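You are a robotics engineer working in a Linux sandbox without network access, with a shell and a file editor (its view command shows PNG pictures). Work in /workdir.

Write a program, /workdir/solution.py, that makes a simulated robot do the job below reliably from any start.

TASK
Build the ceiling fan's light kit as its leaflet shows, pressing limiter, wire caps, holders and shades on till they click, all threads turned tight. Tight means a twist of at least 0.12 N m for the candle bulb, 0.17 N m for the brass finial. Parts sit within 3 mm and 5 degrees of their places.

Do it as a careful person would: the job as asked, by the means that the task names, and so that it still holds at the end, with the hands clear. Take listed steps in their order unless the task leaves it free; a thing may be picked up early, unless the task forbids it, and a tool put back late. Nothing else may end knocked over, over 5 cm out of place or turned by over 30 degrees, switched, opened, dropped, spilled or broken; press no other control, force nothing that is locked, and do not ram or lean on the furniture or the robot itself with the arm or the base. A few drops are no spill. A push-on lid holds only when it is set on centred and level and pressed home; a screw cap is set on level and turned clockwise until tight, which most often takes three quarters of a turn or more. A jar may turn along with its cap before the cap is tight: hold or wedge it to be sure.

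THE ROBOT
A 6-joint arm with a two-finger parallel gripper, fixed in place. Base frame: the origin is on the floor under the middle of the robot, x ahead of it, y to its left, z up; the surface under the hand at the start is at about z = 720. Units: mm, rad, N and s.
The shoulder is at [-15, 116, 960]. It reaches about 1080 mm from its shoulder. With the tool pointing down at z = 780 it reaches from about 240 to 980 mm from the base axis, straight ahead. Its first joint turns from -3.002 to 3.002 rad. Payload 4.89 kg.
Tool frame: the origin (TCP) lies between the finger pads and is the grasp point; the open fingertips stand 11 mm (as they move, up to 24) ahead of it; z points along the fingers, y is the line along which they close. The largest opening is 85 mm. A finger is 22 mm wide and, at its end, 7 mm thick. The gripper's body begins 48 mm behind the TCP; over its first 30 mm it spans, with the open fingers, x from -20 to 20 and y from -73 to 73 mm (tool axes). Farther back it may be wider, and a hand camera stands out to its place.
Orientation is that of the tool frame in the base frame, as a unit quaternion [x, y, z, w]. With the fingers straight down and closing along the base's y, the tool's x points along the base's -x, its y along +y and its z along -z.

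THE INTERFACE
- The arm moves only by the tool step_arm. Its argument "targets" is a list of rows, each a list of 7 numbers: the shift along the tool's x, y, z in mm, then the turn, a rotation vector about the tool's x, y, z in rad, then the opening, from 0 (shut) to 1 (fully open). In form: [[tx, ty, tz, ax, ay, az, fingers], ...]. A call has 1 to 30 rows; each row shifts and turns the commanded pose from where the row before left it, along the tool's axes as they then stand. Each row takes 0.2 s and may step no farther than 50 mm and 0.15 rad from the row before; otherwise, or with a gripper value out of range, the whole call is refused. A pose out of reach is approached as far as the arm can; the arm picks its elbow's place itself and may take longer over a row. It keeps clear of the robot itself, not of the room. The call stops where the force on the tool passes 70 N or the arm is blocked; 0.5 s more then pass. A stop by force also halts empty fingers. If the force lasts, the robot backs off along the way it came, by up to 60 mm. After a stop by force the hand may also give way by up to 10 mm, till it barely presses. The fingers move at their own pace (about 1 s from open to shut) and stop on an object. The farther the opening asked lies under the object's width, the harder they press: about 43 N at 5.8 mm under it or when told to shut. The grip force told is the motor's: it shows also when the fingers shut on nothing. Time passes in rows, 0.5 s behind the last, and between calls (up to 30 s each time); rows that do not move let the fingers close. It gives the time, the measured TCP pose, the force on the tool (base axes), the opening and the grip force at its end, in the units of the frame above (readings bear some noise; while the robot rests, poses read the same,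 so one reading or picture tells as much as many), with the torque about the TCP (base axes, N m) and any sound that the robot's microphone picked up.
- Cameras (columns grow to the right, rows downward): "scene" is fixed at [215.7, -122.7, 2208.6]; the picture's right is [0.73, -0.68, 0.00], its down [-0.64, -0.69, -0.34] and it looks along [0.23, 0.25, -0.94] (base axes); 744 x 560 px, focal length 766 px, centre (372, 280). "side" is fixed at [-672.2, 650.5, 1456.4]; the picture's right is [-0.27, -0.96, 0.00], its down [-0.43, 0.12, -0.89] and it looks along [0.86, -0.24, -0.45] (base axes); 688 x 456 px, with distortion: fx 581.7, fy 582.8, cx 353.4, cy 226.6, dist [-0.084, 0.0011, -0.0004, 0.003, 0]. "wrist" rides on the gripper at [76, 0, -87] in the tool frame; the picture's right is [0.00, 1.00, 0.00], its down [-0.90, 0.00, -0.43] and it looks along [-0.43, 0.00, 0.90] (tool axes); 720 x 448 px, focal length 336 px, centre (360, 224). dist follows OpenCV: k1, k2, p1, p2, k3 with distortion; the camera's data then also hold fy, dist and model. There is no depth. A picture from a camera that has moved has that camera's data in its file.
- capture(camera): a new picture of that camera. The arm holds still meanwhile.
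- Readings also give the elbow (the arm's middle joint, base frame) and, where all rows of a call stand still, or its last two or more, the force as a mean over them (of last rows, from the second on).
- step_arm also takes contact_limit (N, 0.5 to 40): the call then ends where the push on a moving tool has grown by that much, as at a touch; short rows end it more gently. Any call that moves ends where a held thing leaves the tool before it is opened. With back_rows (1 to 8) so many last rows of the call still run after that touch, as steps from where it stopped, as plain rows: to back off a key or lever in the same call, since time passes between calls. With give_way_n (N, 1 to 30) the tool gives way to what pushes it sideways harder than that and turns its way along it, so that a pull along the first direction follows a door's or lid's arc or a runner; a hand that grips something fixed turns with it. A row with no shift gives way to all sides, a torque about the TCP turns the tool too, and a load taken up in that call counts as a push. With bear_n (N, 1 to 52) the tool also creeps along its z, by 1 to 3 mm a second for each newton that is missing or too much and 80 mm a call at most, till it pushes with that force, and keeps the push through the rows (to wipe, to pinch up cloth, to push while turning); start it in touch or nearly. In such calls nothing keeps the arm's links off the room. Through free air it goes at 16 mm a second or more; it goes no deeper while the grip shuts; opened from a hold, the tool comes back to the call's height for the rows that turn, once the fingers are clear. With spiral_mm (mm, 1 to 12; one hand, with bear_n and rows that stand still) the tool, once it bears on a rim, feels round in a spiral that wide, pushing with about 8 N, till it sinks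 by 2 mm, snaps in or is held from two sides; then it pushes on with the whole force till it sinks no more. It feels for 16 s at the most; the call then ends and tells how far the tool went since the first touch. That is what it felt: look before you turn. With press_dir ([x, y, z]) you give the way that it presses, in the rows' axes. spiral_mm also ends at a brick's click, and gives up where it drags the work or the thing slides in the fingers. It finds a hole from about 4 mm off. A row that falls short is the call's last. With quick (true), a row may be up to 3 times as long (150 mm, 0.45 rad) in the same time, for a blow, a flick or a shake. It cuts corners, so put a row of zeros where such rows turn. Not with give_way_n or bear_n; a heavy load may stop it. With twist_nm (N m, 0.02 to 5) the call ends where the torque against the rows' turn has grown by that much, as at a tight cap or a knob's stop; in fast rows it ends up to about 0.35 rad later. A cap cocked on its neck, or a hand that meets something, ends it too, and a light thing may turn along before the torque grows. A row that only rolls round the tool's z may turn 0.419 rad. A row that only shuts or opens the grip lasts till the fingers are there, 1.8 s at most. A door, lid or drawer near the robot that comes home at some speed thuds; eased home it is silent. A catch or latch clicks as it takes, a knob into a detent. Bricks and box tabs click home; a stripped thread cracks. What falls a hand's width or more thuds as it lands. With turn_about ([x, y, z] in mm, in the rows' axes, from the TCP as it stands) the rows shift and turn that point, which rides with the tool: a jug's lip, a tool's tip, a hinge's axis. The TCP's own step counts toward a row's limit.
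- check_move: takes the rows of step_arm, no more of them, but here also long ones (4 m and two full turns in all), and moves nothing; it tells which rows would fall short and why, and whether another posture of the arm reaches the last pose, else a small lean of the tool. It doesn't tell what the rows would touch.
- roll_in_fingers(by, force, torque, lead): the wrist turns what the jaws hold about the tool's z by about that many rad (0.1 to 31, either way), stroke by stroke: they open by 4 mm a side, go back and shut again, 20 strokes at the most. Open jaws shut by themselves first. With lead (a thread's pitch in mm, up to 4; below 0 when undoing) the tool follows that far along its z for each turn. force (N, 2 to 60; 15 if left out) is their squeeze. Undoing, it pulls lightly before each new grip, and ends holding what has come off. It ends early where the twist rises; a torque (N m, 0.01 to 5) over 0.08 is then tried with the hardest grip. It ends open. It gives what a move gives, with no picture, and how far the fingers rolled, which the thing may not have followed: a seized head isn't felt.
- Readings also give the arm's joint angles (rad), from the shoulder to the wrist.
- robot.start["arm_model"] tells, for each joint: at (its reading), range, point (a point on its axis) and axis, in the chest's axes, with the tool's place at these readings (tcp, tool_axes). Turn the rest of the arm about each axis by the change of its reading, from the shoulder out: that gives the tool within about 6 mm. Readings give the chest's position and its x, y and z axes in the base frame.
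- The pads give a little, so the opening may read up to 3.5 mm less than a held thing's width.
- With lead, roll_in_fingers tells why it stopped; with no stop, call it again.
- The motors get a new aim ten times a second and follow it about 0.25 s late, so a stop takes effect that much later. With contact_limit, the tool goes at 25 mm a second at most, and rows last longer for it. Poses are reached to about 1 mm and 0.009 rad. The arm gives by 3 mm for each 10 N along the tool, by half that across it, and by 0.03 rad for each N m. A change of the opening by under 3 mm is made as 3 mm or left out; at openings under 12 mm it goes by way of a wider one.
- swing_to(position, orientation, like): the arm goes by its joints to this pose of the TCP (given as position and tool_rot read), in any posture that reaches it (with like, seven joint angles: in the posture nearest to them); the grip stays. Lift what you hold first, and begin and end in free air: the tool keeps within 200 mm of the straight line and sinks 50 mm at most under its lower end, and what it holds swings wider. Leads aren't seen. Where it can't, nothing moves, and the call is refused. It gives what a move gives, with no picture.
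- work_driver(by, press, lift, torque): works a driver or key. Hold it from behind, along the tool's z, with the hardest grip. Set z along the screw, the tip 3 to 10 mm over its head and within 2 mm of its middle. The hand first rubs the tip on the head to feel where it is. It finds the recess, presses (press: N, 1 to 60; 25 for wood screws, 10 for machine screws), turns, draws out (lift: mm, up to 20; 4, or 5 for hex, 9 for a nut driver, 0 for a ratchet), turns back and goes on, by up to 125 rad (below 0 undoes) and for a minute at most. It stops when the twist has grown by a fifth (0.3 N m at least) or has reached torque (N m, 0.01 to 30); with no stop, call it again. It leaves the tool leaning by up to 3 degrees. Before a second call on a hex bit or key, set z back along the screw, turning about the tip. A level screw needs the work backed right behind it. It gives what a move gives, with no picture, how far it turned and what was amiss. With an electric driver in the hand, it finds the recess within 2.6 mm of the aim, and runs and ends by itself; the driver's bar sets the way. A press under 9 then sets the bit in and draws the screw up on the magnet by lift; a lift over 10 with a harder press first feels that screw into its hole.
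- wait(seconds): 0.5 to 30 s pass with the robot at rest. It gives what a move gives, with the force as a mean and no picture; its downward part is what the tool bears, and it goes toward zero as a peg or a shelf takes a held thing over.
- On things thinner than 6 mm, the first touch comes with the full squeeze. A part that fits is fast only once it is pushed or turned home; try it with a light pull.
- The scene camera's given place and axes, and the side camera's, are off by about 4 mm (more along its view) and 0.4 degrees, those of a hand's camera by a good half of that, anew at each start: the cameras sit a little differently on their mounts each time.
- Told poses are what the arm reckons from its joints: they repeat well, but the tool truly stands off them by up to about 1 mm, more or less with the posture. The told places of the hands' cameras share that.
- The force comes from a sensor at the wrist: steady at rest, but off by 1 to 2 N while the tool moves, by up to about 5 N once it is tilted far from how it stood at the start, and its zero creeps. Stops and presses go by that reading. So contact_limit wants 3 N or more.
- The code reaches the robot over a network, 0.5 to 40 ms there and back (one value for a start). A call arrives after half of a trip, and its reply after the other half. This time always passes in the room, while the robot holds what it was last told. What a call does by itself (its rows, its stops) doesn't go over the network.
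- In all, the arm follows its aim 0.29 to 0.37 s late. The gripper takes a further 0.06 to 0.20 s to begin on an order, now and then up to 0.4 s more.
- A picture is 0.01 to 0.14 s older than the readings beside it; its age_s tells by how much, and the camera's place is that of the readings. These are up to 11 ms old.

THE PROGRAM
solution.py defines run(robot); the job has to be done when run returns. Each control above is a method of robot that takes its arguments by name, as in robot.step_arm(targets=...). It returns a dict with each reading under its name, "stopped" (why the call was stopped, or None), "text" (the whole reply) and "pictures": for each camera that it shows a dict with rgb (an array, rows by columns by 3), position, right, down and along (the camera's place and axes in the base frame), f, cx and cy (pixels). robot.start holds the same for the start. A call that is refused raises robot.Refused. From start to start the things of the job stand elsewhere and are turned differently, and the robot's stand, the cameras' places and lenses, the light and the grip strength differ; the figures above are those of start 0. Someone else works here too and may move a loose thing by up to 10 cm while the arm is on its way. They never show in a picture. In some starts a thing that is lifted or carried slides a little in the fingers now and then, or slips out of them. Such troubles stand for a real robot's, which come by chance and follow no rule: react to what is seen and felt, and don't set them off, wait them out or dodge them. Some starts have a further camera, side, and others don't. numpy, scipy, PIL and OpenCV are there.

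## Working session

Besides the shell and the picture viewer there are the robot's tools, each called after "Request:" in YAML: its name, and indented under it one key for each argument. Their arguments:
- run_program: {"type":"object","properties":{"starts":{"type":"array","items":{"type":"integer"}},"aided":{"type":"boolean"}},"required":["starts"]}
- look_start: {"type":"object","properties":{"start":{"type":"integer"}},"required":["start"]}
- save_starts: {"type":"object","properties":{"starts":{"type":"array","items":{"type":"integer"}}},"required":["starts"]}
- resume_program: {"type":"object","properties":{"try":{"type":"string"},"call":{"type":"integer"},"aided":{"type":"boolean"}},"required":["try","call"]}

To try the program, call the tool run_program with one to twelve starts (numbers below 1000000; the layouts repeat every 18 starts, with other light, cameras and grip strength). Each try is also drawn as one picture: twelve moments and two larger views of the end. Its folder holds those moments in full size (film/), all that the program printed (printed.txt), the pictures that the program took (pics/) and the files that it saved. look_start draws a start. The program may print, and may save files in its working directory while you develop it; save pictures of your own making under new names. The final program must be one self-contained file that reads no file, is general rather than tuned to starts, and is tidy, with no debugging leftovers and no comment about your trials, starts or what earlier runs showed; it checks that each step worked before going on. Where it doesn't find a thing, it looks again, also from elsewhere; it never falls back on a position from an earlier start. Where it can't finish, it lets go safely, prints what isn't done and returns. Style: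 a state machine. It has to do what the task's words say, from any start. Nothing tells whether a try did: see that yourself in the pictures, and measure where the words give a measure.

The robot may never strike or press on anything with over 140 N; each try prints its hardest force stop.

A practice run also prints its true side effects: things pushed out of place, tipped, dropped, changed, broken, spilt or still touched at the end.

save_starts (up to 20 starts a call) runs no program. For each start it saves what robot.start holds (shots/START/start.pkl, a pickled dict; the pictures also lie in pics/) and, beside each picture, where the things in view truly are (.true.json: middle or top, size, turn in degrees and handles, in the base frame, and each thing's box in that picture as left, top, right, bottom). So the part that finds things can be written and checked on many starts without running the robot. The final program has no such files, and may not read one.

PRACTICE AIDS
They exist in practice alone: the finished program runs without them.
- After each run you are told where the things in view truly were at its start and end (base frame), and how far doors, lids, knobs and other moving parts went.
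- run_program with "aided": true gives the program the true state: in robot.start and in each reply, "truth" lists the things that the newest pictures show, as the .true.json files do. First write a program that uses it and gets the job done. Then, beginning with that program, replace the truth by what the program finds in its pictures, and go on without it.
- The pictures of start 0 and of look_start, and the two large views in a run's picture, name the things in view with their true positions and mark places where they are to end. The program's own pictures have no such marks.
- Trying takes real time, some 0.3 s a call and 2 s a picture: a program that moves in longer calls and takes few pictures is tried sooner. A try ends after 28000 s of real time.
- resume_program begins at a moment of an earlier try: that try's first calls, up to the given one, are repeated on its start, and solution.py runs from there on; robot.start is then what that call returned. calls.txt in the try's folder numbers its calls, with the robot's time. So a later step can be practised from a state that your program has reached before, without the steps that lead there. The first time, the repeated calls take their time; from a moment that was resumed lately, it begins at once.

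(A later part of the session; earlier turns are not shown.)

```bash
cd /workdir && cat src/25_kit.py src/50_planner.py
```

```text
# --------------------------------------------------------------------------------------------- the kit

def turned(profile, *creases):
    return [Piece(Lathe(profile, creases))]


def lying(tilt, middle, height):
    """The pose of a tilted part whose axis passes over the origin, with this place on it at this height."""
    rotation = spin(EY * tilt * DEG)
    return frame(UP * height - rotation[:, 2] * middle, rotation)


SOCKETS = [np.array([x, y, 0.0]) for x, y in ((79.2, 79.2), (-79.2, 79.2), (-79.2, -79.2), (79.2, -79.2))]
POSTS = [np.array([-20.0, y, 0.0]) for y in (-19, 19)]
RACK_HOLES = [EX * x for x in (-81, -27, 27, 81)]


def fitter_model():
    base = Lathe([(0, 0), (78, 0), (78, 9), (70, 24), (55, 37), (38, 45), (38, 66), (0, 66)])
    pieces = [Piece(base, traced=False)]
    pieces += turned([(0, 70.5), (49.4, 70.5), (49.4, 73.5), (0, 73.5)], 2)
    pieces += turned([(0, 73.5), (4, 73.5), (4, 141.5), (3, 142.5), (0, 142.5)])
    for corner, opposite in (((13, -15), (15.1, 15)), ((34.9, -15), (37, 15)),
                             ((15.1, -15), (34.9, -12.9)), ((15.1, 12.9), (34.9, 15))):
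        pieces.append(Piece(Box((*corner, 73.5), (*opposite, 79.3))))
    post = turned([(0, 73.5), (5.9, 73.5), (5.9, 75.3), (2.2, 75.3), (2.2, 86.5), (0, 86.5)], 2)
    socket = turned([(0, 62.5), (19, 62.5), (19, 65.5), (10.86, 65.5), (10.86, 95.7), (9.6, 97.7), (7.65, 97.7),
                     (7.65, 82), (0, 82)], 2, 3, 6)
    for place in POSTS:
        pieces += placed(post, frame(place))
    for place in SOCKETS:
        pieces += placed(socket, frame(place))
        course = [unit(place) * r + UP * z for r, z in ((38, 56), (62, 56), (88, 34), (108, 38), (112, 62))]
        pieces += [beam(a, b, 12, 11, np.cross(UP, place)) for a, b in zip(course, course[1:])]
    return pieces


def rack_model():
    hole = turned([(6.6, 20), (6.6, 19.9), (6.7, 19.9), (6.7, 20), (6.6, 20)], 0)
    return [Piece(Box((-105, -24, 0), (105, 24, 20)))] + [placed(hole, frame(place))[0] for place in RACK_HOLES]


def leaflet_model():
    return [Piece(Box((-210, -1, 0), (210, 1, 297)), frame((0, -92, 3), spin(-EX * 32 * DEG))),
            untraced((-210, -95, 0), (210, 95, 3)), untraced((-170, 25, 0), (170, 45, 170))]


@dataclass
class Grip:
    """How a part is taken: its width, the place on its axis, and the least height of the pads over the table. A part
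    on its side goes straight to its seat at one of the leans; to be shifted, it is taken by one of the holds
    (width, place, angle between the pads and its axis)."""
    width: float
    place: float
    floor: float
    leans: tuple = ()
    holds: tuple = ()


@dataclass
class Mount:
    """Where a part goes on the fitter, and its heights there: as it enters, as it comes to rest, and when home. It is
    brought to somewhat over its entry, may bind somewhat over its rest, and may feel so far round for its way in."""
    places: list
    entry: float
    rest: float
    home: float
    over: float = 8.0
    binds: float = 3.5
    feels: float = 5.5

    @property
    def clear(self):
        """How far over its rest the part is clear of the fitter."""
        return self.entry + self.over - self.rest


@dataclass
class Snap:
    """A part that is pressed on: the opening and the height on the part at which the fingertips press, whether it
    can be pressed while it is held, how far the fingertips keep off its middle, away from the hub, and the radius
    at which it is pushed level if it hangs askew."""
    opening: float
    top: float
    held: bool
    aside: float = 0.0
    rim: float = 0.0


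@dataclass
class Thread:
    """A part that is screwed on, with the height on the part down to which the fingers take it."""
    pitch: float
    torque: float
    tips: float


@dataclass(eq=False)
class Kind:
    """A kind of thing. It is sought by its colour and its outline over one level, turned in so many steps; each find
    is then tried in all its rests and so many ways round. Falls are further rests that it takes only by accident."""
    name: str
    pieces: list
    colour: str
    level: float
    steps: int = 1
    ways: int = 1
    rests: tuple = (np.eye(4),)
    falls: tuple = ()
    grip: Grip = None
    mount: Mount = None
    fixing: object = None

    def __post_init__(self):
        box = np.concatenate([corners(piece) for piece in self.pieces])
        self.middle, self.height = (box.min(0) + box.max(0)) / 2, box[:, 2].max()
        self.outline = skin(self.pieces, np.ptp(box, axis=0).max() / 8)
        self.count = len(self.mount.places) if self.mount else 1
        self.round = len(self.pieces) == 1 and isinstance(self.pieces[0].shape, Lathe)
        self.turns = all_round(24 if self.round else 2)


LEAFLET = Kind("leaflet", leaflet_model(), "pale", 2, steps=72, ways=2)
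FITTER = Kind("fitter", fitter_model(), "pale", 64, steps=60, ways=4)
RACK = Kind("rack", rack_model(), "wood", 15, steps=48)
LIMITER = Kind(
    "limiter", [Piece(Box((-9, -12, 0), (9, 12, 20), 0.45))], "blue", 10, ways=7,
    falls=(lying(90, 10, 9), lying(90, 10, 12) @ yawed(90 * DEG)),
    grip=Grip(24, 15, 9, holds=((24, 10, 0), (18, 10, 90))), mount=Mount([EX * 25], 79.3, 75, 73.5, binds=2.1, feels=3),
    fixing=Snap(0, 20, True, aside=3.5))
CAP = Kind(
    "wire cap", turned([(0, 11), (3.8, 11), (3.8, 0), (7.4, 0), (5.9, 21.6), (0, 21.6)], 2, 3, 4),
    "orange", 7, ways=10, rests=(lying(96.3, 11, 6.9), np.eye(4)), falls=(lying(180, 11, 10.8),),
    grip=Grip(14, 15, 1.5, (52, 44, 36), ((14.5, 11, 0), (22.3, 11, 90), (14, 18, 0), (14.8, 3, 0))),
    mount=Mount(POSTS, 86.5, 77, 75.3, feels=3), fixing=Snap(0, 22, False, aside=1.5))
COVER = Kind(
    "cover", turned([(47, 0), (41, 32), (12, 44), (12, 54), (4.67, 54), (4.67, 43), (39, 30), (44.5, 0), (47, 0)],
                    0, 1, 3, 4), "pale", 28,
    grip=Grip(24, 49, 44.8), mount=Mount([np.zeros(3)], 99.5, 73.5, 73.5, over=47))
FINIAL = Kind(
    "finial", turned([(0, 15), (5.2, 15), (5.2, 0), (8.2, 0), (12.05, 2.83), (12.05, 18.07), (5.8, 21.54), (8.3, 28.15),
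                      (3.1, 34.7), (0, 34.7)], 2, 4, 5, 7, 8),
    "brass", 12, ways=10, rests=(lying(90, 14, 12), np.eye(4)), falls=(lying(114, 14, 12.5), lying(180, 14, 20.7)),
    grip=Grip(24, 15, 2.5, (52, 44, 35, 26), ((24, 13, 0), (34.5, 17.2, 90), (24, 20, 0), (24, 5, 0))),
    mount=Mount([np.zeros(3)], 142.5, 135.5, 127.5), fixing=Thread(1.25, 0.17, 4.5))
HOLDER = Kind(
    "holder", turned([(11.57, 0), (29.5, 0), (29.05, 20), (27.3, 20), (27.3, 4), (11.57, 4), (11.57, 0)], 1, 2, 3, 5),
    "pale", 16, ways=2, falls=(lying(91, 10, 29.3), lying(180, 10, 10)),
    grip=Grip(58.5, 12, 3, holds=((58.5, 10, 0),)),
    mount=Mount(SOCKETS, 97.7, 67, 65.5, binds=18), fixing=Snap(23.6, 4, True, rim=27))
BULB = Kind(
    "bulb", turned([(0, -2.5), (5.35, 0), (5.35, 18.95), (6.7, 18.95), (11.2, 26), (15.6, 34.6), (16.7, 39), (17.4, 46.4),
                    (16.4, 58.4), (11.85, 74.6), (5.9, 87.5), (2, 92.4), (0, 92.4)]),
    "pale", 17, steps=24, ways=2, rests=(lying(94.9, 46.4, 17.1),),
    grip=Grip(34.5, 46.4, 2.5, (44, 52, 35, 26), ((34.5, 46.4, 0), (10.6, 6, 0))),
    mount=Mount(SOCKETS, 99, 90.3, 82.8), fixing=Thread(2.5, 0.12, 35.7))
SHADE = Kind(
    "shade", turned([(20.7, 0), (24.6, 0), (24.6, 12), (26, 19), (36, 36.6), (39, 48), (47, 89), (54, 96), (49.85, 96),
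                     (43, 89), (35, 48), (32, 37.5), (22, 19.5), (20.7, 12), (20.7, 0)], 0, 1, 7, 8),
    "pale", 92, ways=2, falls=(lying(73, 48, 38), lying(180, 48, 48)),
    grip=Grip(6, 70, 0, holds=((49.2, 2, 0),)),
    mount=Mount(SOCKETS, 85.5, 71, 69.5, over=95, binds=19), fixing=Snap(85, 94.7, False))

SEARCH_ORDER = (LEAFLET, FITTER, SHADE, RACK, COVER, HOLDER, BULB, FINIAL, CAP, LIMITER)
BUILD_ORDER = (LIMITER, CAP, COVER, FINIAL, HOLDER, BULB, SHADE)
IN_RACK = frame(UP * 5.5)


# -------------------------------------------------------------------------------------------- the hand

def finger_model(opening):
    """The fingers and the palm in the tool frame."""
    tip, half = tip_ahead(opening), opening / 2
    knuckle = (0, 55 + opening * 0.1, -63 - opening * 0.28)
    finger = [untraced((-11.5, half + 0.3, tip - 39), (11.5, half + 8, tip + 0.5)),
              untraced((-9, half + 6, tip - 40), (9, half + 14, tip - 5)),
              beam((0, half + 6, tip - 30), (0, half + 22, tip - 56), 22, 30),
              beam((0, half + 6, tip - 37), (0, 13, -78), 17, 40),
              beam((0, half + 25, tip - 48), knuckle, 18, 30)]
    return finger + placed(finger, yawed(np.pi)) + [untraced((-21, -35, -80), (21, 35, -47))]


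HAND_BODY = [untraced((62, -13, -112), (92, 13, -82)), beam((35, 0, -122), (68, 0, -105), 26, 12),
             untraced((-54, -22, -117), (-30, 22, -81)), untraced((-32, -45, -100), (32, 45, -78)),
             *turned([(0, -160), (38, -160), (38, -95), (0, -95)])]


@functools.lru_cache(maxsize=None)
def hand_skin(opening):
    """Points all over the hand, and the margin that each keeps from other things."""
    points = np.concatenate([skin(finger_model(opening), 9), skin(HAND_BODY, 15)])
    return points, 0.5 + 0.05 * norm(points - UP * tip_ahead(opening))


# --------------------------------------------------------------------------------------------- planner

AMPLE = 6.0
PLAY, TIGHT_PLAY = 11.0, 5.0
BITE, MOST_LEAN = 9.0, 60 * DEG
LEAD_IN, LIFT = 35.0, 25.0
MOVED_BY = 100.0


@dataclass(eq=False)
class Grasp:
    """The pose of the tool in the frame of a part, and the part's width between the pads. A tight grasp makes do with
    little room. With a push, which is a step along the tool's axes, the shut fingers only push the part."""
    tool: np.ndarray
    width: float
    cost: float = 0.0
    tight: bool = False
    push: np.ndarray = None

    @property
    def opening(self):
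        return self.width and self.width + (TIGHT_PLAY if self.tight else PLAY)

    def load(self, kind):
        """Points all over the part, in the tool frame."""
        return apply(inverse(self.tool), kind.outline)


def pointing_down(azimuth, lean=0.0, roll=0.0):
    """The tool with its camera towards the azimuth, leaning so that the camera rises, and rolled sideways."""
    return spin(heading(azimuth) * roll) @ axes(-UP, heading(azimuth)) @ spin(EY * lean)


def rim_grasps():
    """Pinches of a shade's wall, one finger inside and one outside."""
    for azimuth, side in itertools.product(all_round(24), (-1, 1)):
        rotation = pointing_down(azimuth - side * np.pi / 2, roll=-side * 24 * DEG)
        tips = heading(azimuth) * 39 + UP * SHADE.grip.place
        yield Grasp(frame(tips - rotation[:, 2] * tip_ahead(SHADE.grip.width), rotation), SHADE.grip.width)


def lowest_corner(tool, width):
    """The height of the lowest corner of the fingertips, as they open round a part of this width."""
    return tool[2] @ (0, 0, tip_ahead(width), 1) - np.abs(tool[2, :2]) @ (11, (width + PLAY) / 2 + 7)


def tool_round(rest, width, place, rotation, bite=BITE, aside=0.0):
    """The tool round this place on the axis of a part in this rest."""
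    return frame(apply(rest, UP * place) + rotation @ (aside, 0, bite - tip_ahead(width)), rotation)


def grasp_at(thing, width, place, rotation, cost, bite=BITE, aside=0.0):
    """The grasp round this place on the part's axis, raised as far as the table asks; None if that loses the part."""
    tool = tool_round(thing.rest, width, place, rotation, bite, aside)
    rise = max(thing.kind.grip.floor - lowest_corner(tool, width), 0)
    across, _, deep = (aside, 0, bite) + rise * rotation[2]
    if abs(rotation[2, 1]) > 0.01 and rise > bite - 3.5 or (aside or bite < BITE) and (abs(across) > 9 or deep < 2):
        return None
    return Grasp(inverse(thing.rest) @ shifted(tool, UP * rise), width, cost)


def final_grasps(thing):
    """Ways to take a part at which it can go to its seat."""
    grip = thing.kind.grip
    if thing.kind is SHADE:
        return list(rim_grasps())
    if thing.upright:
        return [grasp_at(thing, grip.width, grip.place, pointing_down(azimuth), 0) for azimuth in thing.kind.turns]
    return [grasp_at(thing, grip.width, grip.place, pointing_down(np.pi, lean * DEG), rank)
            for rank, lean in enumerate(grip.leans)]


def turning_grasps(thing):
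    """Ways to take a fallen part so that it can be put down in a better rest, or at least in its own."""
    def off_table(tool, width):
        return shifted(tool, UP * max(2 - lowest_corner(tool, width), 0))

    if thing.kind is SHADE:
        yield from rim_grasps()
    for (rank, rest), (width, place, angle), way, lean in itertools.product(
            enumerate(thing.better_rests + (thing.rest,)), thing.kind.grip.holds, (0, 180), np.arange(-48, 57, 8) * DEG):
        put = off_table(tool_round(rest, width, place, pointing_down((angle + way) * DEG, lean)), width)
        for turn in thing.kind.turns:
            pick = thing.rest @ yawed(turn) @ inverse(rest) @ put
            if abs(pick[2, 1]) < 0.01 and pick[2, 2] < -np.cos(MOST_LEAN):
                cost = 7 * rank + 4 * (pick[2, 0] ** 2 + put[2, 0] ** 2) - 2 * pick[2, 0] + abs(place - thing.kind.grip.holds[0][1])
                yield Grasp(inverse(thing.rest) @ off_table(pick, width), width, cost)


def landings(thing, grasp):
    """The rests in which a part so grasped can be put down, the best first, each with the turn about its axis."""
    for rest in thing.better_rests:
        turn = min(map(yawed, thing.kind.turns), key=lambda turn: (rest @ turn @ grasp.tool)[2, 2])
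        tool = rest @ turn @ grasp.tool
        if tool[2, 2] < -np.cos(MOST_LEAN + 0.1) and lowest_corner(tool, grasp.width) > 0:
            yield rest, turn
    yield thing.rest, np.eye(4)


def shifting_grasps(thing, bite=BITE, aside=0.0):
    """Ways to take a part so as to put it down elsewhere."""
    grip, leans = thing.kind.grip, np.array([0, 14, -14, 27, -27, 39, 50]) * DEG
    if thing.better_rests:
        return list(turning_grasps(thing))
    if thing.kind is SHADE:
        return list(rim_grasps())
    if not thing.kind.round:
        widths = 2 * thing.kind.pieces[0].shape.half
        ways = [(widths[1 - k % 2], grip.place, azimuth + skew * DEG, 0, abs(skew))
                for k, azimuth in enumerate(all_round(4)) for skew in (0, 12, -12)]
    elif thing.upright:
        ways = [(grip.width, grip.place, azimuth, 0, 0) for azimuth in all_round(24)]
    else:
        ways = [(width, place, azimuth, roll * DEG, 1.5 * rank) for rank, (width, place, angle) in enumerate(grip.holds)
                for azimuth in all_round(2) + angle * DEG for roll in ([0] if angle else np.arange(-42, 43, 10.5))]
    return list(filter(None, (
        grasp_at(thing, width, place, pointing_down(azimuth, lean, roll), cost + 7 * abs(lean) + 12 * abs(roll), bite, aside)
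        for width, place, azimuth, roll, cost in ways for lean in leans)))


def tight_grasps(thing):
    """Ways to take a part that is hemmed in: also with the edges or the very tips of the pads."""
< truncated lines 319-336 >
...clear.any() and not clear[0]:
            tool = inverse(thing.rest) @ shifted(tool, -way * backs[clear.argmax()])
            yield Grasp(tool, 0, lean / 30 + abs(aside) / 4 + low / 5, True, step @ rotation)


class Planner:
    """Finds poses and paths at which the hand and the arm keep clear of the things as they are now known."""

    def __init__(self, world, start, *without):
        self.world, self.table, self.start = world, world.table, start
        self.joints = solve_arm([start])[0][0]
        self.pieces = [piece for thing in world.things if thing not in without for piece in thing.without(*without).pieces]
        self.zones = [] if world.all(LEAFLET) else [(self.table.pose[:2, 3], np.inf, self.table.height + 275)]
        for thing in world.things:
            if thing.kind is not LEAFLET:
                box = np.concatenate([corners(piece) for piece in thing.pieces])
                radius = norm(box[:, :2] - thing.place[:2, 3]).max()
                self.zones.append((thing.place[:2, 3], radius + MOVED_BY, box[:, 2].max() + 15))

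    def room(self, tools, opening, load=(), tight=False):
        """By how much the hand, its load and the arm keep more than their margins at these poses, up to AMPLE."""
        tools = np.asarray(tools)
        _, possible, balls, radii = solve_arm(tools)
        if not possible.all():
            return -np.inf
        hand, margins = hand_skin(round(opening))
        grounded = np.concatenate([hand[:, 2] > tip_ahead(opening) - 25, np.ones(len(load)), np.zeros(len(radii))])
        margins = np.concatenate([margins * (0.4 if tight else 1), np.full(len(load), 4.0), radii + 12])
        body = np.concatenate([hand, np.reshape(load, (-1, 3))])
        points = np.concatenate([body @ tools[:, :3, :3].transpose(0, 2, 1) + tools[:, None, :3, 3], balls], 1)
        x, y, z = np.moveaxis(apply(inverse(self.table.pose), points), 2, 0)
        bounds = np.minimum.reduce([self.table.half[0] + 30 - np.abs(x), self.table.half[1] - y, z + 50 * grounded])
        gaps = distances(self.pieces, points.reshape(-1, 3), np.minimum(bounds, margins + AMPLE).ravel())
        return (gaps.reshape(bounds.shape) - margins).min()

    def rise_needed(self, tool, load=()):
        """How far the hand and its load must rise to pass over all things, even over one moved meanwhile."""
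        points = apply(tool, np.concatenate([hand_skin(FULL_OPENING)[0][::3], np.reshape(load, (-1, 3))]))
        heights = np.full(len(points), self.table.height + 50)
        for centre, radius, top in self.zones:
            heights[(norm(points[:, :2] - centre) < radius) & (heights < top)] = top
        return (heights - points[:, 2]).max()

    def hover(self, tool, load=()):
        """The pose over this one from which the hand can travel."""
        for pull in (0, 20, -20, 45, -45, 80):
            pose = shifted(tool, -pull * outward(tool))
            pose = shifted(pose, UP * max(self.rise_needed(pose, load) + 3, 15))
            if solve_arm([pose])[1][0]:
                break
        return pose

    def way_out(self, tool, step, load=()):
        """From the tool's pose by this step, and on up to where the hand can travel."""
        near = shifted(tool, step)
        return between(tool, near, 12) + between(near, self.hover(near, load), 25)

    def access(self, tool, grasp, kind, step=UP * LIFT):
        """The room for the hand to take or leave a part here: empty it goes along its fingers, loaded by this step."""
        room = self.room([tool], grasp.opening, (), grasp.tight)
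        if room >= 0:
            room = min(room, self.room(self.way_out(tool, -tool[:3, 2] * LEAD_IN), grasp.opening, (), grasp.tight))
        if room >= 0:
            room = min(room, self.room(self.way_out(tool, step, grasp.load(kind)), grasp.width, (), grasp.tight))
        return room

    def first_step(self, tool, grasp, kind):
        """How a part so taken gets out into the open: straight up, or first back from under something; or None."""
        load, back = grasp.load(kind), -unit(tool[:3, 2] * (1, 1, 0))
        showing = load[distances(self.pieces, apply(tool, load), 0) > -1.5]
        for step in (UP * LIFT, back * 30 + UP * 5, back * 60 + UP * 5):
            points = np.concatenate([apply(pose, showing) for pose in self.way_out(tool, step, load)])
            if distances(self.pieces, points, 0).min() >= -1.5:
                return step
        return None

    def room_to_take(self, tool, grasp, kind):
        """The room for the hand to take a part at this pose, or to push it."""
        if self.room([tool], grasp.opening, (), grasp.tight) < -2:
            return -np.inf
        step = self.first_step(tool, grasp, kind) if grasp.push is None else tool[:3, :3] @ grasp.push
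        return -np.inf if step is None else self.access(tool, grasp, kind, step)

    def effort(self, tools):
        """How awkward each pose is for the arm: far from its present joint angles or near to their limits."""
        joints, possible, _, _ = solve_arm(tools)
        slack = np.minimum(joints - JOINT_LOW, JOINT_HIGH - joints)
        effort = 0.4 * np.abs(joints - self.joints)[:, 3:].sum(1) + 8 * np.maximum(0.3 - slack, 0).sum(1)
        return np.where(possible, effort, np.inf)

    @staticmethod
    def ranked(costs, room_of, most=1, least_room=0.0):
        """The indices of those options that have room, the best first; room is looked at only as far as needed."""
        merits = {}
        for index in np.argsort(costs, kind="stable"):
            if costs[index] == np.inf or sum(merit >= AMPLE - costs[index] for merit in merits.values()) >= most:
                break
            room = room_of(index)
            if room >= least_room:
                merits[index] = room - costs[index]
        return sorted(merits, key=merits.get, reverse=True)[:most]

    def pick_pose(self, thing, grasp):
        return self.table.level(thing.place, thing.floor) @ thing.rest @ grasp.tool

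    def picks(self, thing, options, most, least_room=0.0):
        """The best of these grasps at which the thing can be taken."""
        tools = [self.pick_pose(thing, grasp) for grasp in options]
        costs = self.effort(tools) + [grasp.cost for grasp in options]
        best = self.ranked(costs, lambda k: self.room_to_take(tools[k], options[k], thing.kind), most, least_room)
        return [options[k] for k in best]

    def seating(self, kind, grasp, place):
        """The best pose, in the fitter's frame, in which a part so grasped can come to rest on its seat, or None.
        The camera is to face the hub."""
        fitter = self.world.fitter.place
        poses = [yawed(turn, place + UP * kind.mount.rest) for turn in kind.turns]
        tools = np.array([fitter @ pose @ grasp.tool for pose in poses])
        costs = self.effort(tools) - 1.5 * tools[:, :3, 0] @ unit(fitter[:3, :3] @ place)
        best = self.ranked(costs, lambda k: self.access(tools[k], grasp, kind, UP * kind.mount.clear))
        return poses[best[0]] if best else None

    def direct(self, thing, place, least_room):
        """A grasp at which the thing can go straight to its seat, or None."""
        grasps = [] if thing.better_rests else self.picks(thing, final_grasps(thing), 4, least_room)
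        return next((grasp for grasp in grasps if self.seating(thing.kind, grasp, place) is not None), None)

    def free_places(self, point, distance):
        """Places on the table with room all round, within easy reach and about so far from this point."""
        spots = self.table.grid(30).reshape(-1, 3)
        reach = norm(spots[:, :2] - SHOULDER[:2])
        spots = spots[(self.table.inset(spots) > 65) & (reach > 400) & (reach < 850)]
        gaps = np.min([distances(self.pieces, spots + UP * z, 110) for z in (10, 60, 100)], 0)
        merits = np.where(gaps > 50, gaps - 0.12 * np.abs(norm(spots - point) - distance), -np.inf)
        for _ in range(16):
            spot = spots[merits.argmax()]
            if merits.max() > -np.inf:
                yield spot
            merits[norm(spots - spot) < 55] = -np.inf

    def parking(self, thing, grasp, handy):
        """The thing where it can be put down at this grasp, and its turn about its axis there; or None. A handy place
        is one from which it can be taken to its seat; any other is to be well away from where it is."""
        def room_for(trial, tool):
            room = self.access(tool, grasp, thing.kind)
            if distances(self.pieces, apply(trial.pose, thing.kind.outline), 20).min() < 19:
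                return -np.inf
            if room < 0 or not handy or trial.better_rests:
                return room
            return room if self.picks(trial, final_grasps(trial)[:2], 1, 4) else -np.inf

        spots = list(self.free_places(thing.middle, 0 if handy else 350))
        for (rest, turn), spot in itertools.product(landings(thing, grasp), spots):
            trials = [Thing(thing.kind, yawed(yaw, spot), rest) for yaw in all_round(16)]
            tools = [trial.pose @ turn @ grasp.tool for trial in trials]
            best = self.ranked(self.effort(tools), lambda k: room_for(trials[k], tools[k]), least_room=3)
            if best:
                return trials[best[0]], turn
        return None

    def shifting(self, thing, handy, options=shifting_grasps):
        """A grasp at which the thing can go to a better place, or None."""
        return next((grasp for grasp in self.picks(thing, options(thing), 3)
                     if self.parking(thing, replace(grasp, tight=False), handy)), None)

    def pushing(self, thing):
        """A way to push the thing out to where it has more room, if possible not off its floor; or None."""
        def openness(step):
            way = np.concatenate([outline + step * share for share in np.linspace(0.2, 1, 7)])
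            if distances(self.pieces, way, 0).min() < -0.5 or self.table.inset(way).min() < 15:
                return -np.inf
            return distances(self.pieces, thing.middle + step + np.outer((10, 35, 60), UP), 60).mean()

        outline = skin(thing.pieces, thing.kind.height / 6) + UP * 2.5
        steps = [heading(turn) * length for turn in all_round(16) for length in (10, 22, 45)]
        steps = [step for step in steps if openness(step) > openness(np.zeros(3)) + 3]
        steps.sort(key=lambda step: (not self.world.bears(shifted(thing.place, 1.2 * step), thing.floor), -openness(step)))
        return next((grasp for step in steps
                     for grasp in self.picks(thing, list(pushes(thing, step @ thing.place[:3, :3])), 1)), None)

    def from_above(self, point, opening, closed, spare=0.0):
        """The best upright pose with the fingertips at this point once they have closed, and this much of the
        wrist's roll to spare either way."""
        tools = [frame(point + UP * tip_ahead(closed), pointing_down(azimuth)) for azimuth in all_round(24)]
        rolls = solve_arm(tools)[0][:, 5]
        facing = np.array(tools)[:, :3, 0] @ unit((point - self.world.fitter.place[:3, 3]) * (1, 1, 0))
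        costs = np.where(np.abs(rolls) < JOINT_HIGH[5] - spare, self.effort(tools) - facing, np.inf)
        room_of = functools.cache(lambda k: self.room([tools[k]] + self.way_out(tools[k], UP * LIFT), opening))
        best = self.ranked(costs, room_of) or self.ranked(costs, room_of, least_room=-2.5)
        if not best:
            raise Setback("there is no room for the hand")
        return tools[best[0]]

    def lookout(self, target, distance, angles, mount, load):
        """The first free pose from which the camera sees the target at one of these angles (tilt, azimuth)."""
        for tilt, azimuth in angles:
            ray = -UP * np.cos(tilt) - heading(azimuth) * np.sin(tilt)
            camera = frame(target - ray * distance, axes(ray, np.cross(heading(azimuth), UP)) @ spin(-EX * 12 * DEG))
            tool = camera @ inverse(mount)
            if self.rise_needed(tool, load) < 0 and self.room([tool], FULL_OPENING, load) >= AMPLE - 0.1:
                return tool
        return None

    def path(self, goal, opening, load=()):
        """Poses from the start to the goal: evenly in the joints, and lifted over all that is in the way; or None."""
        change = solve_arm([goal])[0][0] - self.joints
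        count = int(max(np.abs(change).max() / 0.08, norm(difference(self.start, goal)[:3]) / 25)) + 2
        shares = np.arange(1, count + 1) / count
        arc = [tool_at(self.joints + change * share) for share in shares]
        bump = np.minimum(np.minimum(shares, 1 - shares) * 4, 1)
        for lift, pull in ((0, 0), (0, 60), (0, -60), (60, 30), (60, 120), (60, -120), (140, 80), (140, 200), (230, 200)):
            poses = [shifted(pose, (UP * lift - outward(pose) * pull) * share) for pose, share in zip(arc, bump)]
            rises = ndimage.maximum_filter1d([max(self.rise_needed(pose, load), 0) for pose in poses], 5)
            poses = [shifted(pose, (UP - outward(pose) * np.sign(pull) / 2) * rise)
                     for pose, rise in zip([self.start] + poses, [rises[0], *rises])]
            keys = [self.start] + poses + [goal]
            poses = [pose for a, b in zip(keys, keys[1:]) if norm(difference(a, b)) > 1e-3 for pose in between(a, b, 35)]
            if self.room(poses[1:] or [goal], opening, load) >= 0:
                return poses
        return None


def next_move(world, start, kind, place):
    """What to take next so that a part of this kind gets to this place on the fitter: the thing, the grasp, and where
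    it goes ("seat", a "handy" place, or "aside" as it is in the way)."""
    parts = sorted((thing for thing in world.all(kind) if not thing.lost),
                   key=lambda thing: norm(thing.middle - world.fitter.middle))
    for strict, goal in itertools.product((True, False), ("seat", "handy")):
        for part in parts:
            planner = Planner(world, start, part)
            grasp = planner.direct(part, place, 2.5 * strict) if goal == "seat" else planner.shifting(part, strict)
            if grasp:
                return part, grasp, goal
    for part in parts:
        others = [thing for thing in world.things if thing.kind.grip and thing is not part and not thing.lost]
        others = sorted(others, key=lambda thing: norm(thing.middle - part.middle))[:4]
        for count in range(1, len(others) + 1):
            if Planner(world, start, part, *others[:count]).shifting(part, False):
                for other in reversed(others[:count]):
                    grasp = Planner(world, start, other).shifting(other, False)
                    if grasp:
                        return other, grasp, "aside"
    for part in parts:
        planner = Planner(world, start, part)
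        grasp = planner.shifting(part, False, tight_grasps) or planner.pushing(part)
        if grasp:
            return part, grasp, "handy"
    raise Setback(f"no {kind.name} can be taken")
```

```bash
cd /workdir && cat src/70_job.py
```

```text
# --------------------------------------------------------------------------------------- state machine

MOST_SETBACKS, MOST_PLANS = 8, 20


@dataclass(eq=False)
class Seat:
    """One step of the leaflet: a part of this kind at this place on the fitter."""
    kind: Kind
    place: np.ndarray
    part: Thing = None
    slant: np.ndarray = field(default_factory=lambda: np.zeros(3))
    fixed: bool = False
    done: bool = False
    clicks: int = 0
    plans: int = 0
    misses: int = 0
    pushes: int = 0
    setbacks: int = 0

    @property
    def askew(self):
        """Whether the part has to be pushed level before it can be pressed on."""
        return isinstance(self.kind.fixing, Snap) and self.kind.fixing.rim and norm(self.slant) > 5 * DEG


class Job(Operator):
    """The states of the job. Each does one step and returns the next state."""

    def __init__(self, robot):
        super().__init__(robot)
        self.seats = []
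        self.seat = Seat(FITTER, np.zeros(3))
        self.part = self.goal = self.seat_pose = None
        self.jams = 0

    def run(self):
        state = self.survey
        while state:
            try:
                state = state()
            except (Setback, self.robot.Refused) as trouble:
                print(f"{self.seat.kind.name}: {trouble}")
                self.seat.setbacks += 1
                state = self.recover if self.seat.setbacks <= MOST_SETBACKS + 3 else self.report

    # ---- finding things

    def scan(self, shift):
        """Takes pictures all over the part of the table that the arm reaches."""
        table, views = self.world.table, []
        for row, depth in enumerate((110 + shift, 370 + shift)):
            for along in np.arange(-2, 3)[::(-1) ** row] * 240 + shift:
                target = apply(table.pose, np.array([along, depth - table.half[1], 0]))
                angles = [(tilt * DEG, bearing(-target) + shift / 150) for tilt in (13, 20, 27, 34, 41, 48)]
                if self.go_to_look(target, 440, angles):
                    views.append(self.picture())
        return views

    def circle_fitter(self):
        """Takes close pictures of the fitter from all sides."""
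        target, front, views = self.world.fitter.place[:3, 3] + UP * 75, bearing(-self.world.table.pose[:3, 1]), []
        for azimuth, tilt in ((0, 40), (-70, 20), (-130, 38), (-170, 15), (130, 15), (80, 40), (0, 5)):
            angles = [(share * tilt * DEG, front + (azimuth + turn) * DEG) for share in (1, 0.6) for turn in (0, 20, -20)]
            if any(self.go_to_look(target, distance, angles) for distance in (260, 300, 350)):
                views.append(self.picture())
        return views

    def survey(self):
        """Finds the fitter, calibrates the wrist camera on it, and then finds all else."""
        world, table = self.world, self.world.table
        world.things = []
        views = self.scan(shift=40 * self.seat.setbacks % 130)
        self.calibration.table_tint = table.tint(views)
        world.search((LEAFLET, FITTER), [Patches(view, table) for view in views], most_views=1)
        if world.missing(FITTER):
            raise Setback("it is not to be seen")
        close = self.circle_fitter()
        if len(close) < 4:
            raise Setback("it cannot be seen from enough sides")
        table.pose[2, 3] = calibrate(close, FITTER.pieces, world.fitter.place)[2, 3]
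        world.things = []
        world.search(SEARCH_ORDER, [Patches(view, table) for view in views + close])
        if world.missing(FITTER):
            raise Setback("it is no longer where it was seen")
        fitter = world.fitter.place
        self.seats = [Seat(kind, place) for kind in BUILD_ORDER
                      for place in sorted(kind.mount.places, key=lambda place: -norm(apply(fitter, place)[:2]))]
        return self.search

    def search(self):
        """Looks for lost things round their last places, and for what is still missing all over the table."""
        world = self.world
        for thing in [thing for thing in world.things if thing.lost]:
            self.look_round(thing)
        world.upset |= {kind for kind in SEARCH_ORDER if world.missing(kind) > 0}
        for shift in (0, 110):
            if any(world.missing(kind) > 0 for kind in (FITTER, self.seat.kind)) or not self.seat.plans \
                    and any(world.missing(kind) > 0 for kind in SEARCH_ORDER):
                world.search_again(SEARCH_ORDER, [world.review(view) for view in self.scan(shift)])
        if world.fitter.lost:
            raise Setback("the fitter is not to be seen")
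        world.things = [thing for thing in world.things if not thing.lost]
        if not (world.held or self.seat.part or world.all(self.seat.kind)):
            self.seat.setbacks += MOST_SETBACKS // 2
            raise Setback("it is not to be seen")
        return self.carry if world.held else self.choose

    def look_round(self, thing):
        """Looks from several sides at the place where a lost thing was last."""
        patches = []
        for turn, tilt in ((0, 13), (80, 22), (-80, 22), (0, 40), (150, 15), (-110, 35), (110, 35)):
            angles = [((tilt + more) * DEG, bearing(-thing.middle) + turn * DEG) for more in (0, 10, 20, 30)]
            if thing.lost and self.go_to_look(thing.place[:3, 3], 430, angles):
                patches.append(self.look())
                if thing.lost and self.fell_on_seat(thing, patches[-1]):
                    return
                self.world.search_again([thing.kind], patches)

    def fell_on_seat(self, thing, patch):
        """Finds out whether a part that slipped out of the fingers has fallen onto its seat; if so, it is left there."""
        seat, fitter = self.seat, self.world.fitter
        if thing is not self.dropped or thing.kind is not seat.kind or seat.part or fitter.lost:
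            return False
        fit, screens = self.fit_on_seat(patch.view, Thing(seat.kind, frame()))
        if fit.score < SURE_SCORE or not self.on_seat(fit) \
                or patch.share(seat.kind.colour, placed(seat.kind.pieces, fit.pose), screens) < LEAST_SHARE:
            return False
        seat.part, seat.fixed = Thing(seat.kind, frame()), not seat.kind.fixing
        self.note_part(fit)
        fitter.parts.append(seat.part)
        self.world.things.remove(thing)
        return True

    # ---- moving parts

    def choose(self):
        """Decides on the next step, and on the part and the grasp for it."""
        if all(seat.done for seat in self.seats):
            return self.inspect
        self.seat = seat = next(seat for seat in self.seats if not seat.done)
        if seat.plans >= MOST_PLANS:
            return self.give_up
        if not seat.plans:
            seat.clicks = self.arm.clicks
        seat.plans += 1
        if seat.part and not self.world.fitter.lost:
            if seat.fixed:
                return self.check
            return self.screw if isinstance(seat.kind.fixing, Thread) else self.level if seat.askew else self.snap
        if any(thing.lost for thing in self.world.things) or not self.world.all(seat.kind):
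            return self.search
        self.part, self.grasp, self.goal = next_move(self.world, self.arm.aim, seat.kind, seat.place)
        return self.fetch

    def fetch(self):
        """Comes down to the part in two stages, looking at it before each, and takes it."""
        part, grasp, rest = self.part, self.grasp, self.part.rest
        planned = self.planner().pick_pose(part, grasp)
        lead_in = -planned[:3, 2] * LEAD_IN
        self.travel(self.planner().hover(shifted(planned, lead_in)))
        for close in (False, True):
            if close:
                self.arm.grip(grasp.opening)
                self.creep(shifted(self.planner().pick_pose(part, grasp), lead_in))
            self.look(part)
            tool = self.planner().pick_pose(part, grasp)
            change = difference(planned, tool)
            if part.lost or part.rest is not rest or norm(change[:3]) > 12 or norm(change[3:]) > 0.3 \
                    or self.planner(part).room_to_take(tool, grasp, part.kind) < -1:
                self.withdraw()
                return self.choose
        if grasp.push is not None:
            self.push_out(part, grasp)
            return self.choose
        self.take(part, grasp)
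        self.jams = 0
        return self.carry

    def carry(self):
        """Brings the part over its seat, and on down to just above it."""
        kind, mount = self.seat.kind, self.seat.kind.mount
        self.seat_pose = self.planner().seating(kind, self.grasp, self.seat.place) if self.goal == "seat" else None
        if self.seat_pose is None:
            return self.park
        planned = self.over_seat()
        self.travel(self.planner().hover(planned, self.load))
        self.look_at_fitter()
        self.check_way_to_seat(planned)
        self.travel(self.planner().hover(self.over_seat(), self.load))
        self.creep(self.over_seat())
        return self.insert

    def over_seat(self):
        """The pose of the tool with the part just clear over its seat."""
        return shifted(self.world.fitter.place @ self.seat_pose @ self.grasp.tool, UP * self.seat.kind.mount.clear)

    def check_way_to_seat(self, planned):
        kind, over, rise = self.seat.kind, self.over_seat(), UP * self.seat.kind.mount.clear
        if norm(difference(planned, over)[:3]) > 25 \
                or self.planner().access(shifted(over, -rise), self.grasp, kind, rise) < -2:
            raise Setback("the way to the seat is not as planned")

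    def park(self):
        """Puts the part down at a free place."""
        part, handy = self.world.held, self.goal != "aside"
        parking = self.planner().parking(part, self.grasp, handy) or self.planner().parking(part, self.grasp, False)
        if not parking:
            raise Setback("there is no place to put the part down")
        new, turn = parking
        self.travel(self.planner().hover(shifted(new.pose @ turn @ self.grasp.tool, UP * LIFT), self.load))
        self.look()
        tool = new.pose @ turn @ self.grasp.tool
        if self.planner().access(tool, self.grasp, part.kind) < -2 \
                or distances(self.planner().pieces, apply(new.pose, part.kind.outline), 10).min() < 8:
            raise Setback("the place to put the part down is no longer free")
        self.creep(shifted(tool, UP * 12))
        if self.feel(shifted(tool, -UP * 2)) > 9:
            raise Setback("the part met something on its way down")
        self.world.things.append(new)
        self.release()
        return self.choose

    def insert(self):
        """Lines the part up with its seat by sight, and lowers it until it rests there."""
        seat, mount, fitter = self.seat, self.seat.kind.mount, self.world.fitter
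        for _ in range(3):
            planned = self.arm.aim
            self.look_at_fitter()
            self.check_way_to_seat(planned)
            change = difference(planned, self.over_seat())
            self.run_through(between(planned, self.over_seat(), 5, 0.05))
            if norm(change[:3]) < 1.5 and norm(change[3:]) < 0.03:
                break
        at_rest = shifted(self.over_seat(), -UP * mount.clear)
        if not self.lower(at_rest, mount):
            self.jams += 1
            self.goal = "seat" if self.jams < 3 else "handy"
            raise Setback("it does not go into its seat")
        if isinstance(seat.kind.fixing, Snap) and seat.kind.fixing.held:
            self.press(seat.clicks, at_rest[2, 3] - (mount.rest - mount.home) - 3)
        seat.part, seat.fixed = Thing(seat.kind, self.seat_pose), not seat.kind.fixing or self.arm.clicks > seat.clicks
        fitter.parts.append(seat.part)
        self.release()
        return self.choose

    # ---- fastening

    def come_over(self, point, opening, closed, spare=0.0):
        """Brings the upright hand over the part on its seat. Returns the pose that puts the fingertips at this point,
        which is given from the part's foot along the fitter's axes."""
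        def tool():
            return fitter.place @ shifted(on_part, seat.part.place[:3, 3])

        seat, fitter = self.seat, self.world.fitter
        planned = self.planner(seat.part).from_above(apply(fitter.place, seat.part.place[:3, 3] + point), opening, closed, spare)
        on_part = shifted(inverse(fitter.place) @ planned, -seat.part.place[:3, 3])
        if seat.misses:
            self.look_from_aside()
            self.find_part()
            self.travel(self.planner().hover(planned))
            self.look_at_fitter()
        else:
            self.travel(self.planner().hover(planned))
            self.find_part()
        if norm(difference(planned, tool())[:2]) > 15:
            raise Setback("the fitter is not where it was")
        top = max(seat.kind.height + 30 * norm(seat.slant), seat.kind.mount.entry - seat.part.place[2, 3])
        above = UP * (top - point[2] + 12)
        self.arm.grip(opening)
        self.creep(shifted(tool(), above))
        self.look_at_fitter()
        self.arm.go(shifted(tool(), above))
        return tool()

    def fit_on_seat(self, view, part):
        """The best fit of the part on its seat, and the pieces that may hide it there."""
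        def best_fit(tilts):
            guesses = [fitter.place @ frame(seat.place + UP * z, spin(tilt) @ part.place[:3, :3])
                       for z in np.arange(mount.home, mount.rest + mount.binds, 3.5) for tilt in tilts]
            return max((fit_pose([view], seat.kind.pieces, guess, ON_SEAT, screens) for guess in guesses), key=score_of)

        seat, fitter, mount = self.seat, self.world.fitter, self.seat.kind.mount
        screens = self.world.screens(fitter) + fitter.without(part).pieces
        fit = best_fit([np.zeros(3)])
        if fit.score < (LEAST_SCORE if seat.fixed else SURE_SCORE):
            askew = best_fit([heading(turn) * tilt * DEG for turn in all_round(8) for tilt in (8, 16)])
            fit = askew if askew.score > fit.score + 0.1 else fit
        return fit, screens

    def on_seat(self, fit):
        foot = apply(inverse(self.world.fitter.place), fit.pose[:3, 3])
        return fit.score > LEAST_SCORE and fit.count >= 12 and norm((foot - self.seat.place)[:2]) < 4

    def note_part(self, fit):
        """Notes how high the part stands on its seat, and how it leans. Returns its pose on the fitter."""
        seat, pose = self.seat, inverse(self.world.fitter.place) @ fit.pose
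        seat.part.place = frame(seat.place + UP * pose[2, 3], seat.part.place[:3, :3])
        seat.slant, seat.misses = pose[:3, 2] * (1, 1, 0), 0
        return pose

    def find_part(self):
        """Makes sure that the part is on its seat. Returns its pose on the fitter."""
        seat = self.seat
        fit = self.fit_on_seat(self.look_at_fitter().view, seat.part)[0]
        if self.on_seat(fit):
            return self.note_part(fit)
        if fit.count < 12:
            raise Setback("its seat is hidden")
        seat.misses += 1
        if seat.misses < 3:
            raise Setback("it is not to be seen on its seat")
        self.world.fitter.parts.remove(seat.part)
        seat.part, seat.slant, seat.misses = None, np.zeros(3), 0
        raise Setback("it is not on its seat")

    def look_from_aside(self):
        """Takes the camera to where it sees the part on its seat at a slant, each time from another side."""
        target = apply(self.world.fitter.place, self.seat.part.middle)
        azimuth = bearing(-target) + ((self.seat.setbacks + 1) % 3 - 1) * 55 * DEG
        self.go_to_look(target, 280, [(tilt * DEG, azimuth) for tilt in (38, 28, 18, 8)])

    def snap(self):
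        """Presses the part on with the fingertips until it clicks."""
        seat, snap = self.seat, self.seat.kind.fixing
        tool = self.come_over(unit(seat.place) * snap.aside + UP * snap.top, snap.opening, snap.opening)
        if seat.askew:
            self.withdraw()
            return self.choose
        if self.feel(shifted(tool, -UP * 5)) > 10 + seat.kind.height - snap.top:
            raise Setback("it stands too high to be pressed on")
        seat.fixed = self.press(seat.clicks, tool[2, 3] - (seat.part.place[2, 3] - seat.kind.mount.home) - 14)
        self.leave(UP * LIFT * 1.4)
        if not seat.fixed:
            raise Setback("it did not click")
        return self.check

    def level(self):
        """Pushes down the high side of a part that hangs askew."""
        seat, rim, slant = self.seat, self.seat.kind.fixing.rim, self.seat.slant
        tool = self.come_over(UP * seat.kind.height - unit(slant) * rim, 0, 0)
        if seat.askew and slant @ seat.slant > 0:
            self.feel(tool)
            height, push = self.arm.pose[2, 3], min(1.5 * rim * norm(seat.slant) + 2.5 * seat.pushes, 17)
            self.move(between(self.arm.aim, shifted(self.arm.pose, -UP * push), 2), rest=3)
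            self.ease_off()
            seat.pushes = seat.pushes + 1 if self.arm.pose[2, 3] > height - 2 else 0
        self.leave(UP * LIFT)
        seat.fixed = self.arm.clicks > seat.clicks
        self.arm.grip(FULL_OPENING)
        self.find_part()
        return self.choose

    def screw(self):
        """Screws the part on and turns it tight."""
        kind, thread = self.seat.kind, self.seat.kind.fixing
        tool = self.come_over(UP * thread.tips, kind.grip.width + PLAY + 3, kind.grip.width, spare=2.0)
        if self.feel(tool, step=2.5) > 3:
            raise Setback("the fingers met something on their way round it")
        travel = kind.mount.rest - kind.mount.home
        self.seat.fixed = self.run_in(thread, travel / thread.pitch + 2.5) and self.tighten(thread)
        self.arm.grip(kind.grip.width + PLAY + 3)
        self.leave(UP * LIFT)
        if not self.seat.fixed:
            raise Setback("it is not tight")
        return self.check

    def check(self):
        """Looks whether the part sits at its place."""
        seat = self.seat
        home = seat.place + UP * seat.kind.mount.home
        target = apply(self.world.fitter.place, seat.part.middle)
        if seat.setbacks or norm((self.arm.pose[:3, 3] - target)[:2]) > 40:
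            self.look_from_aside()
        self.arm.grip(FULL_OPENING)
        pose = self.find_part()
        if norm(pose[:3, 3] - home) > 3.5 or angle_between(pose[:3, 2], UP) > 5 * DEG:
            seat.fixed = not seat.kind.fixing
            raise Setback("it does not sit at its place")
        seat.part.place, seat.done = frame(home, seat.part.place[:3, :3]), True
        return self.choose

    # ---- trouble and the end

    def withdraw(self):
        """Backs off to where the hand can travel."""
        if self.planner().rise_needed(self.arm.aim, self.load) > 0:
            self.leave(UP * LIFT * 2 if self.world.held else -self.arm.aim[:3, 2] * LEAD_IN)

    def recover(self):
        self.withdraw()
        if self.seat.setbacks > MOST_SETBACKS:
            return self.give_up
        if not self.seats:
            return self.survey
        if self.world.held:
            return self.search if self.world.fitter.lost else self.carry
        return self.choose

    def give_up(self):
        if self.world.held:
            self.goal = "aside"
            self.park()
        return self.report

    def inspect(self):
        """Leaves the hand clear above the finished kit."""
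        target = self.world.fitter.place[:3, 3] + UP * 120
        self.go_to_look(target, 380, [(tilt * DEG, bearing(-target)) for tilt in (25, 13)])
        self.look(self.world.fitter)
        return self.report

    def report(self):
        undone = [seat.kind.name for seat in self.seats if not seat.done] if self.seats else ["all of the kit"]
        print("Not done: " + ", ".join(undone) if undone else "The light kit is built.")


def run(robot):
    Job(robot).run()
```

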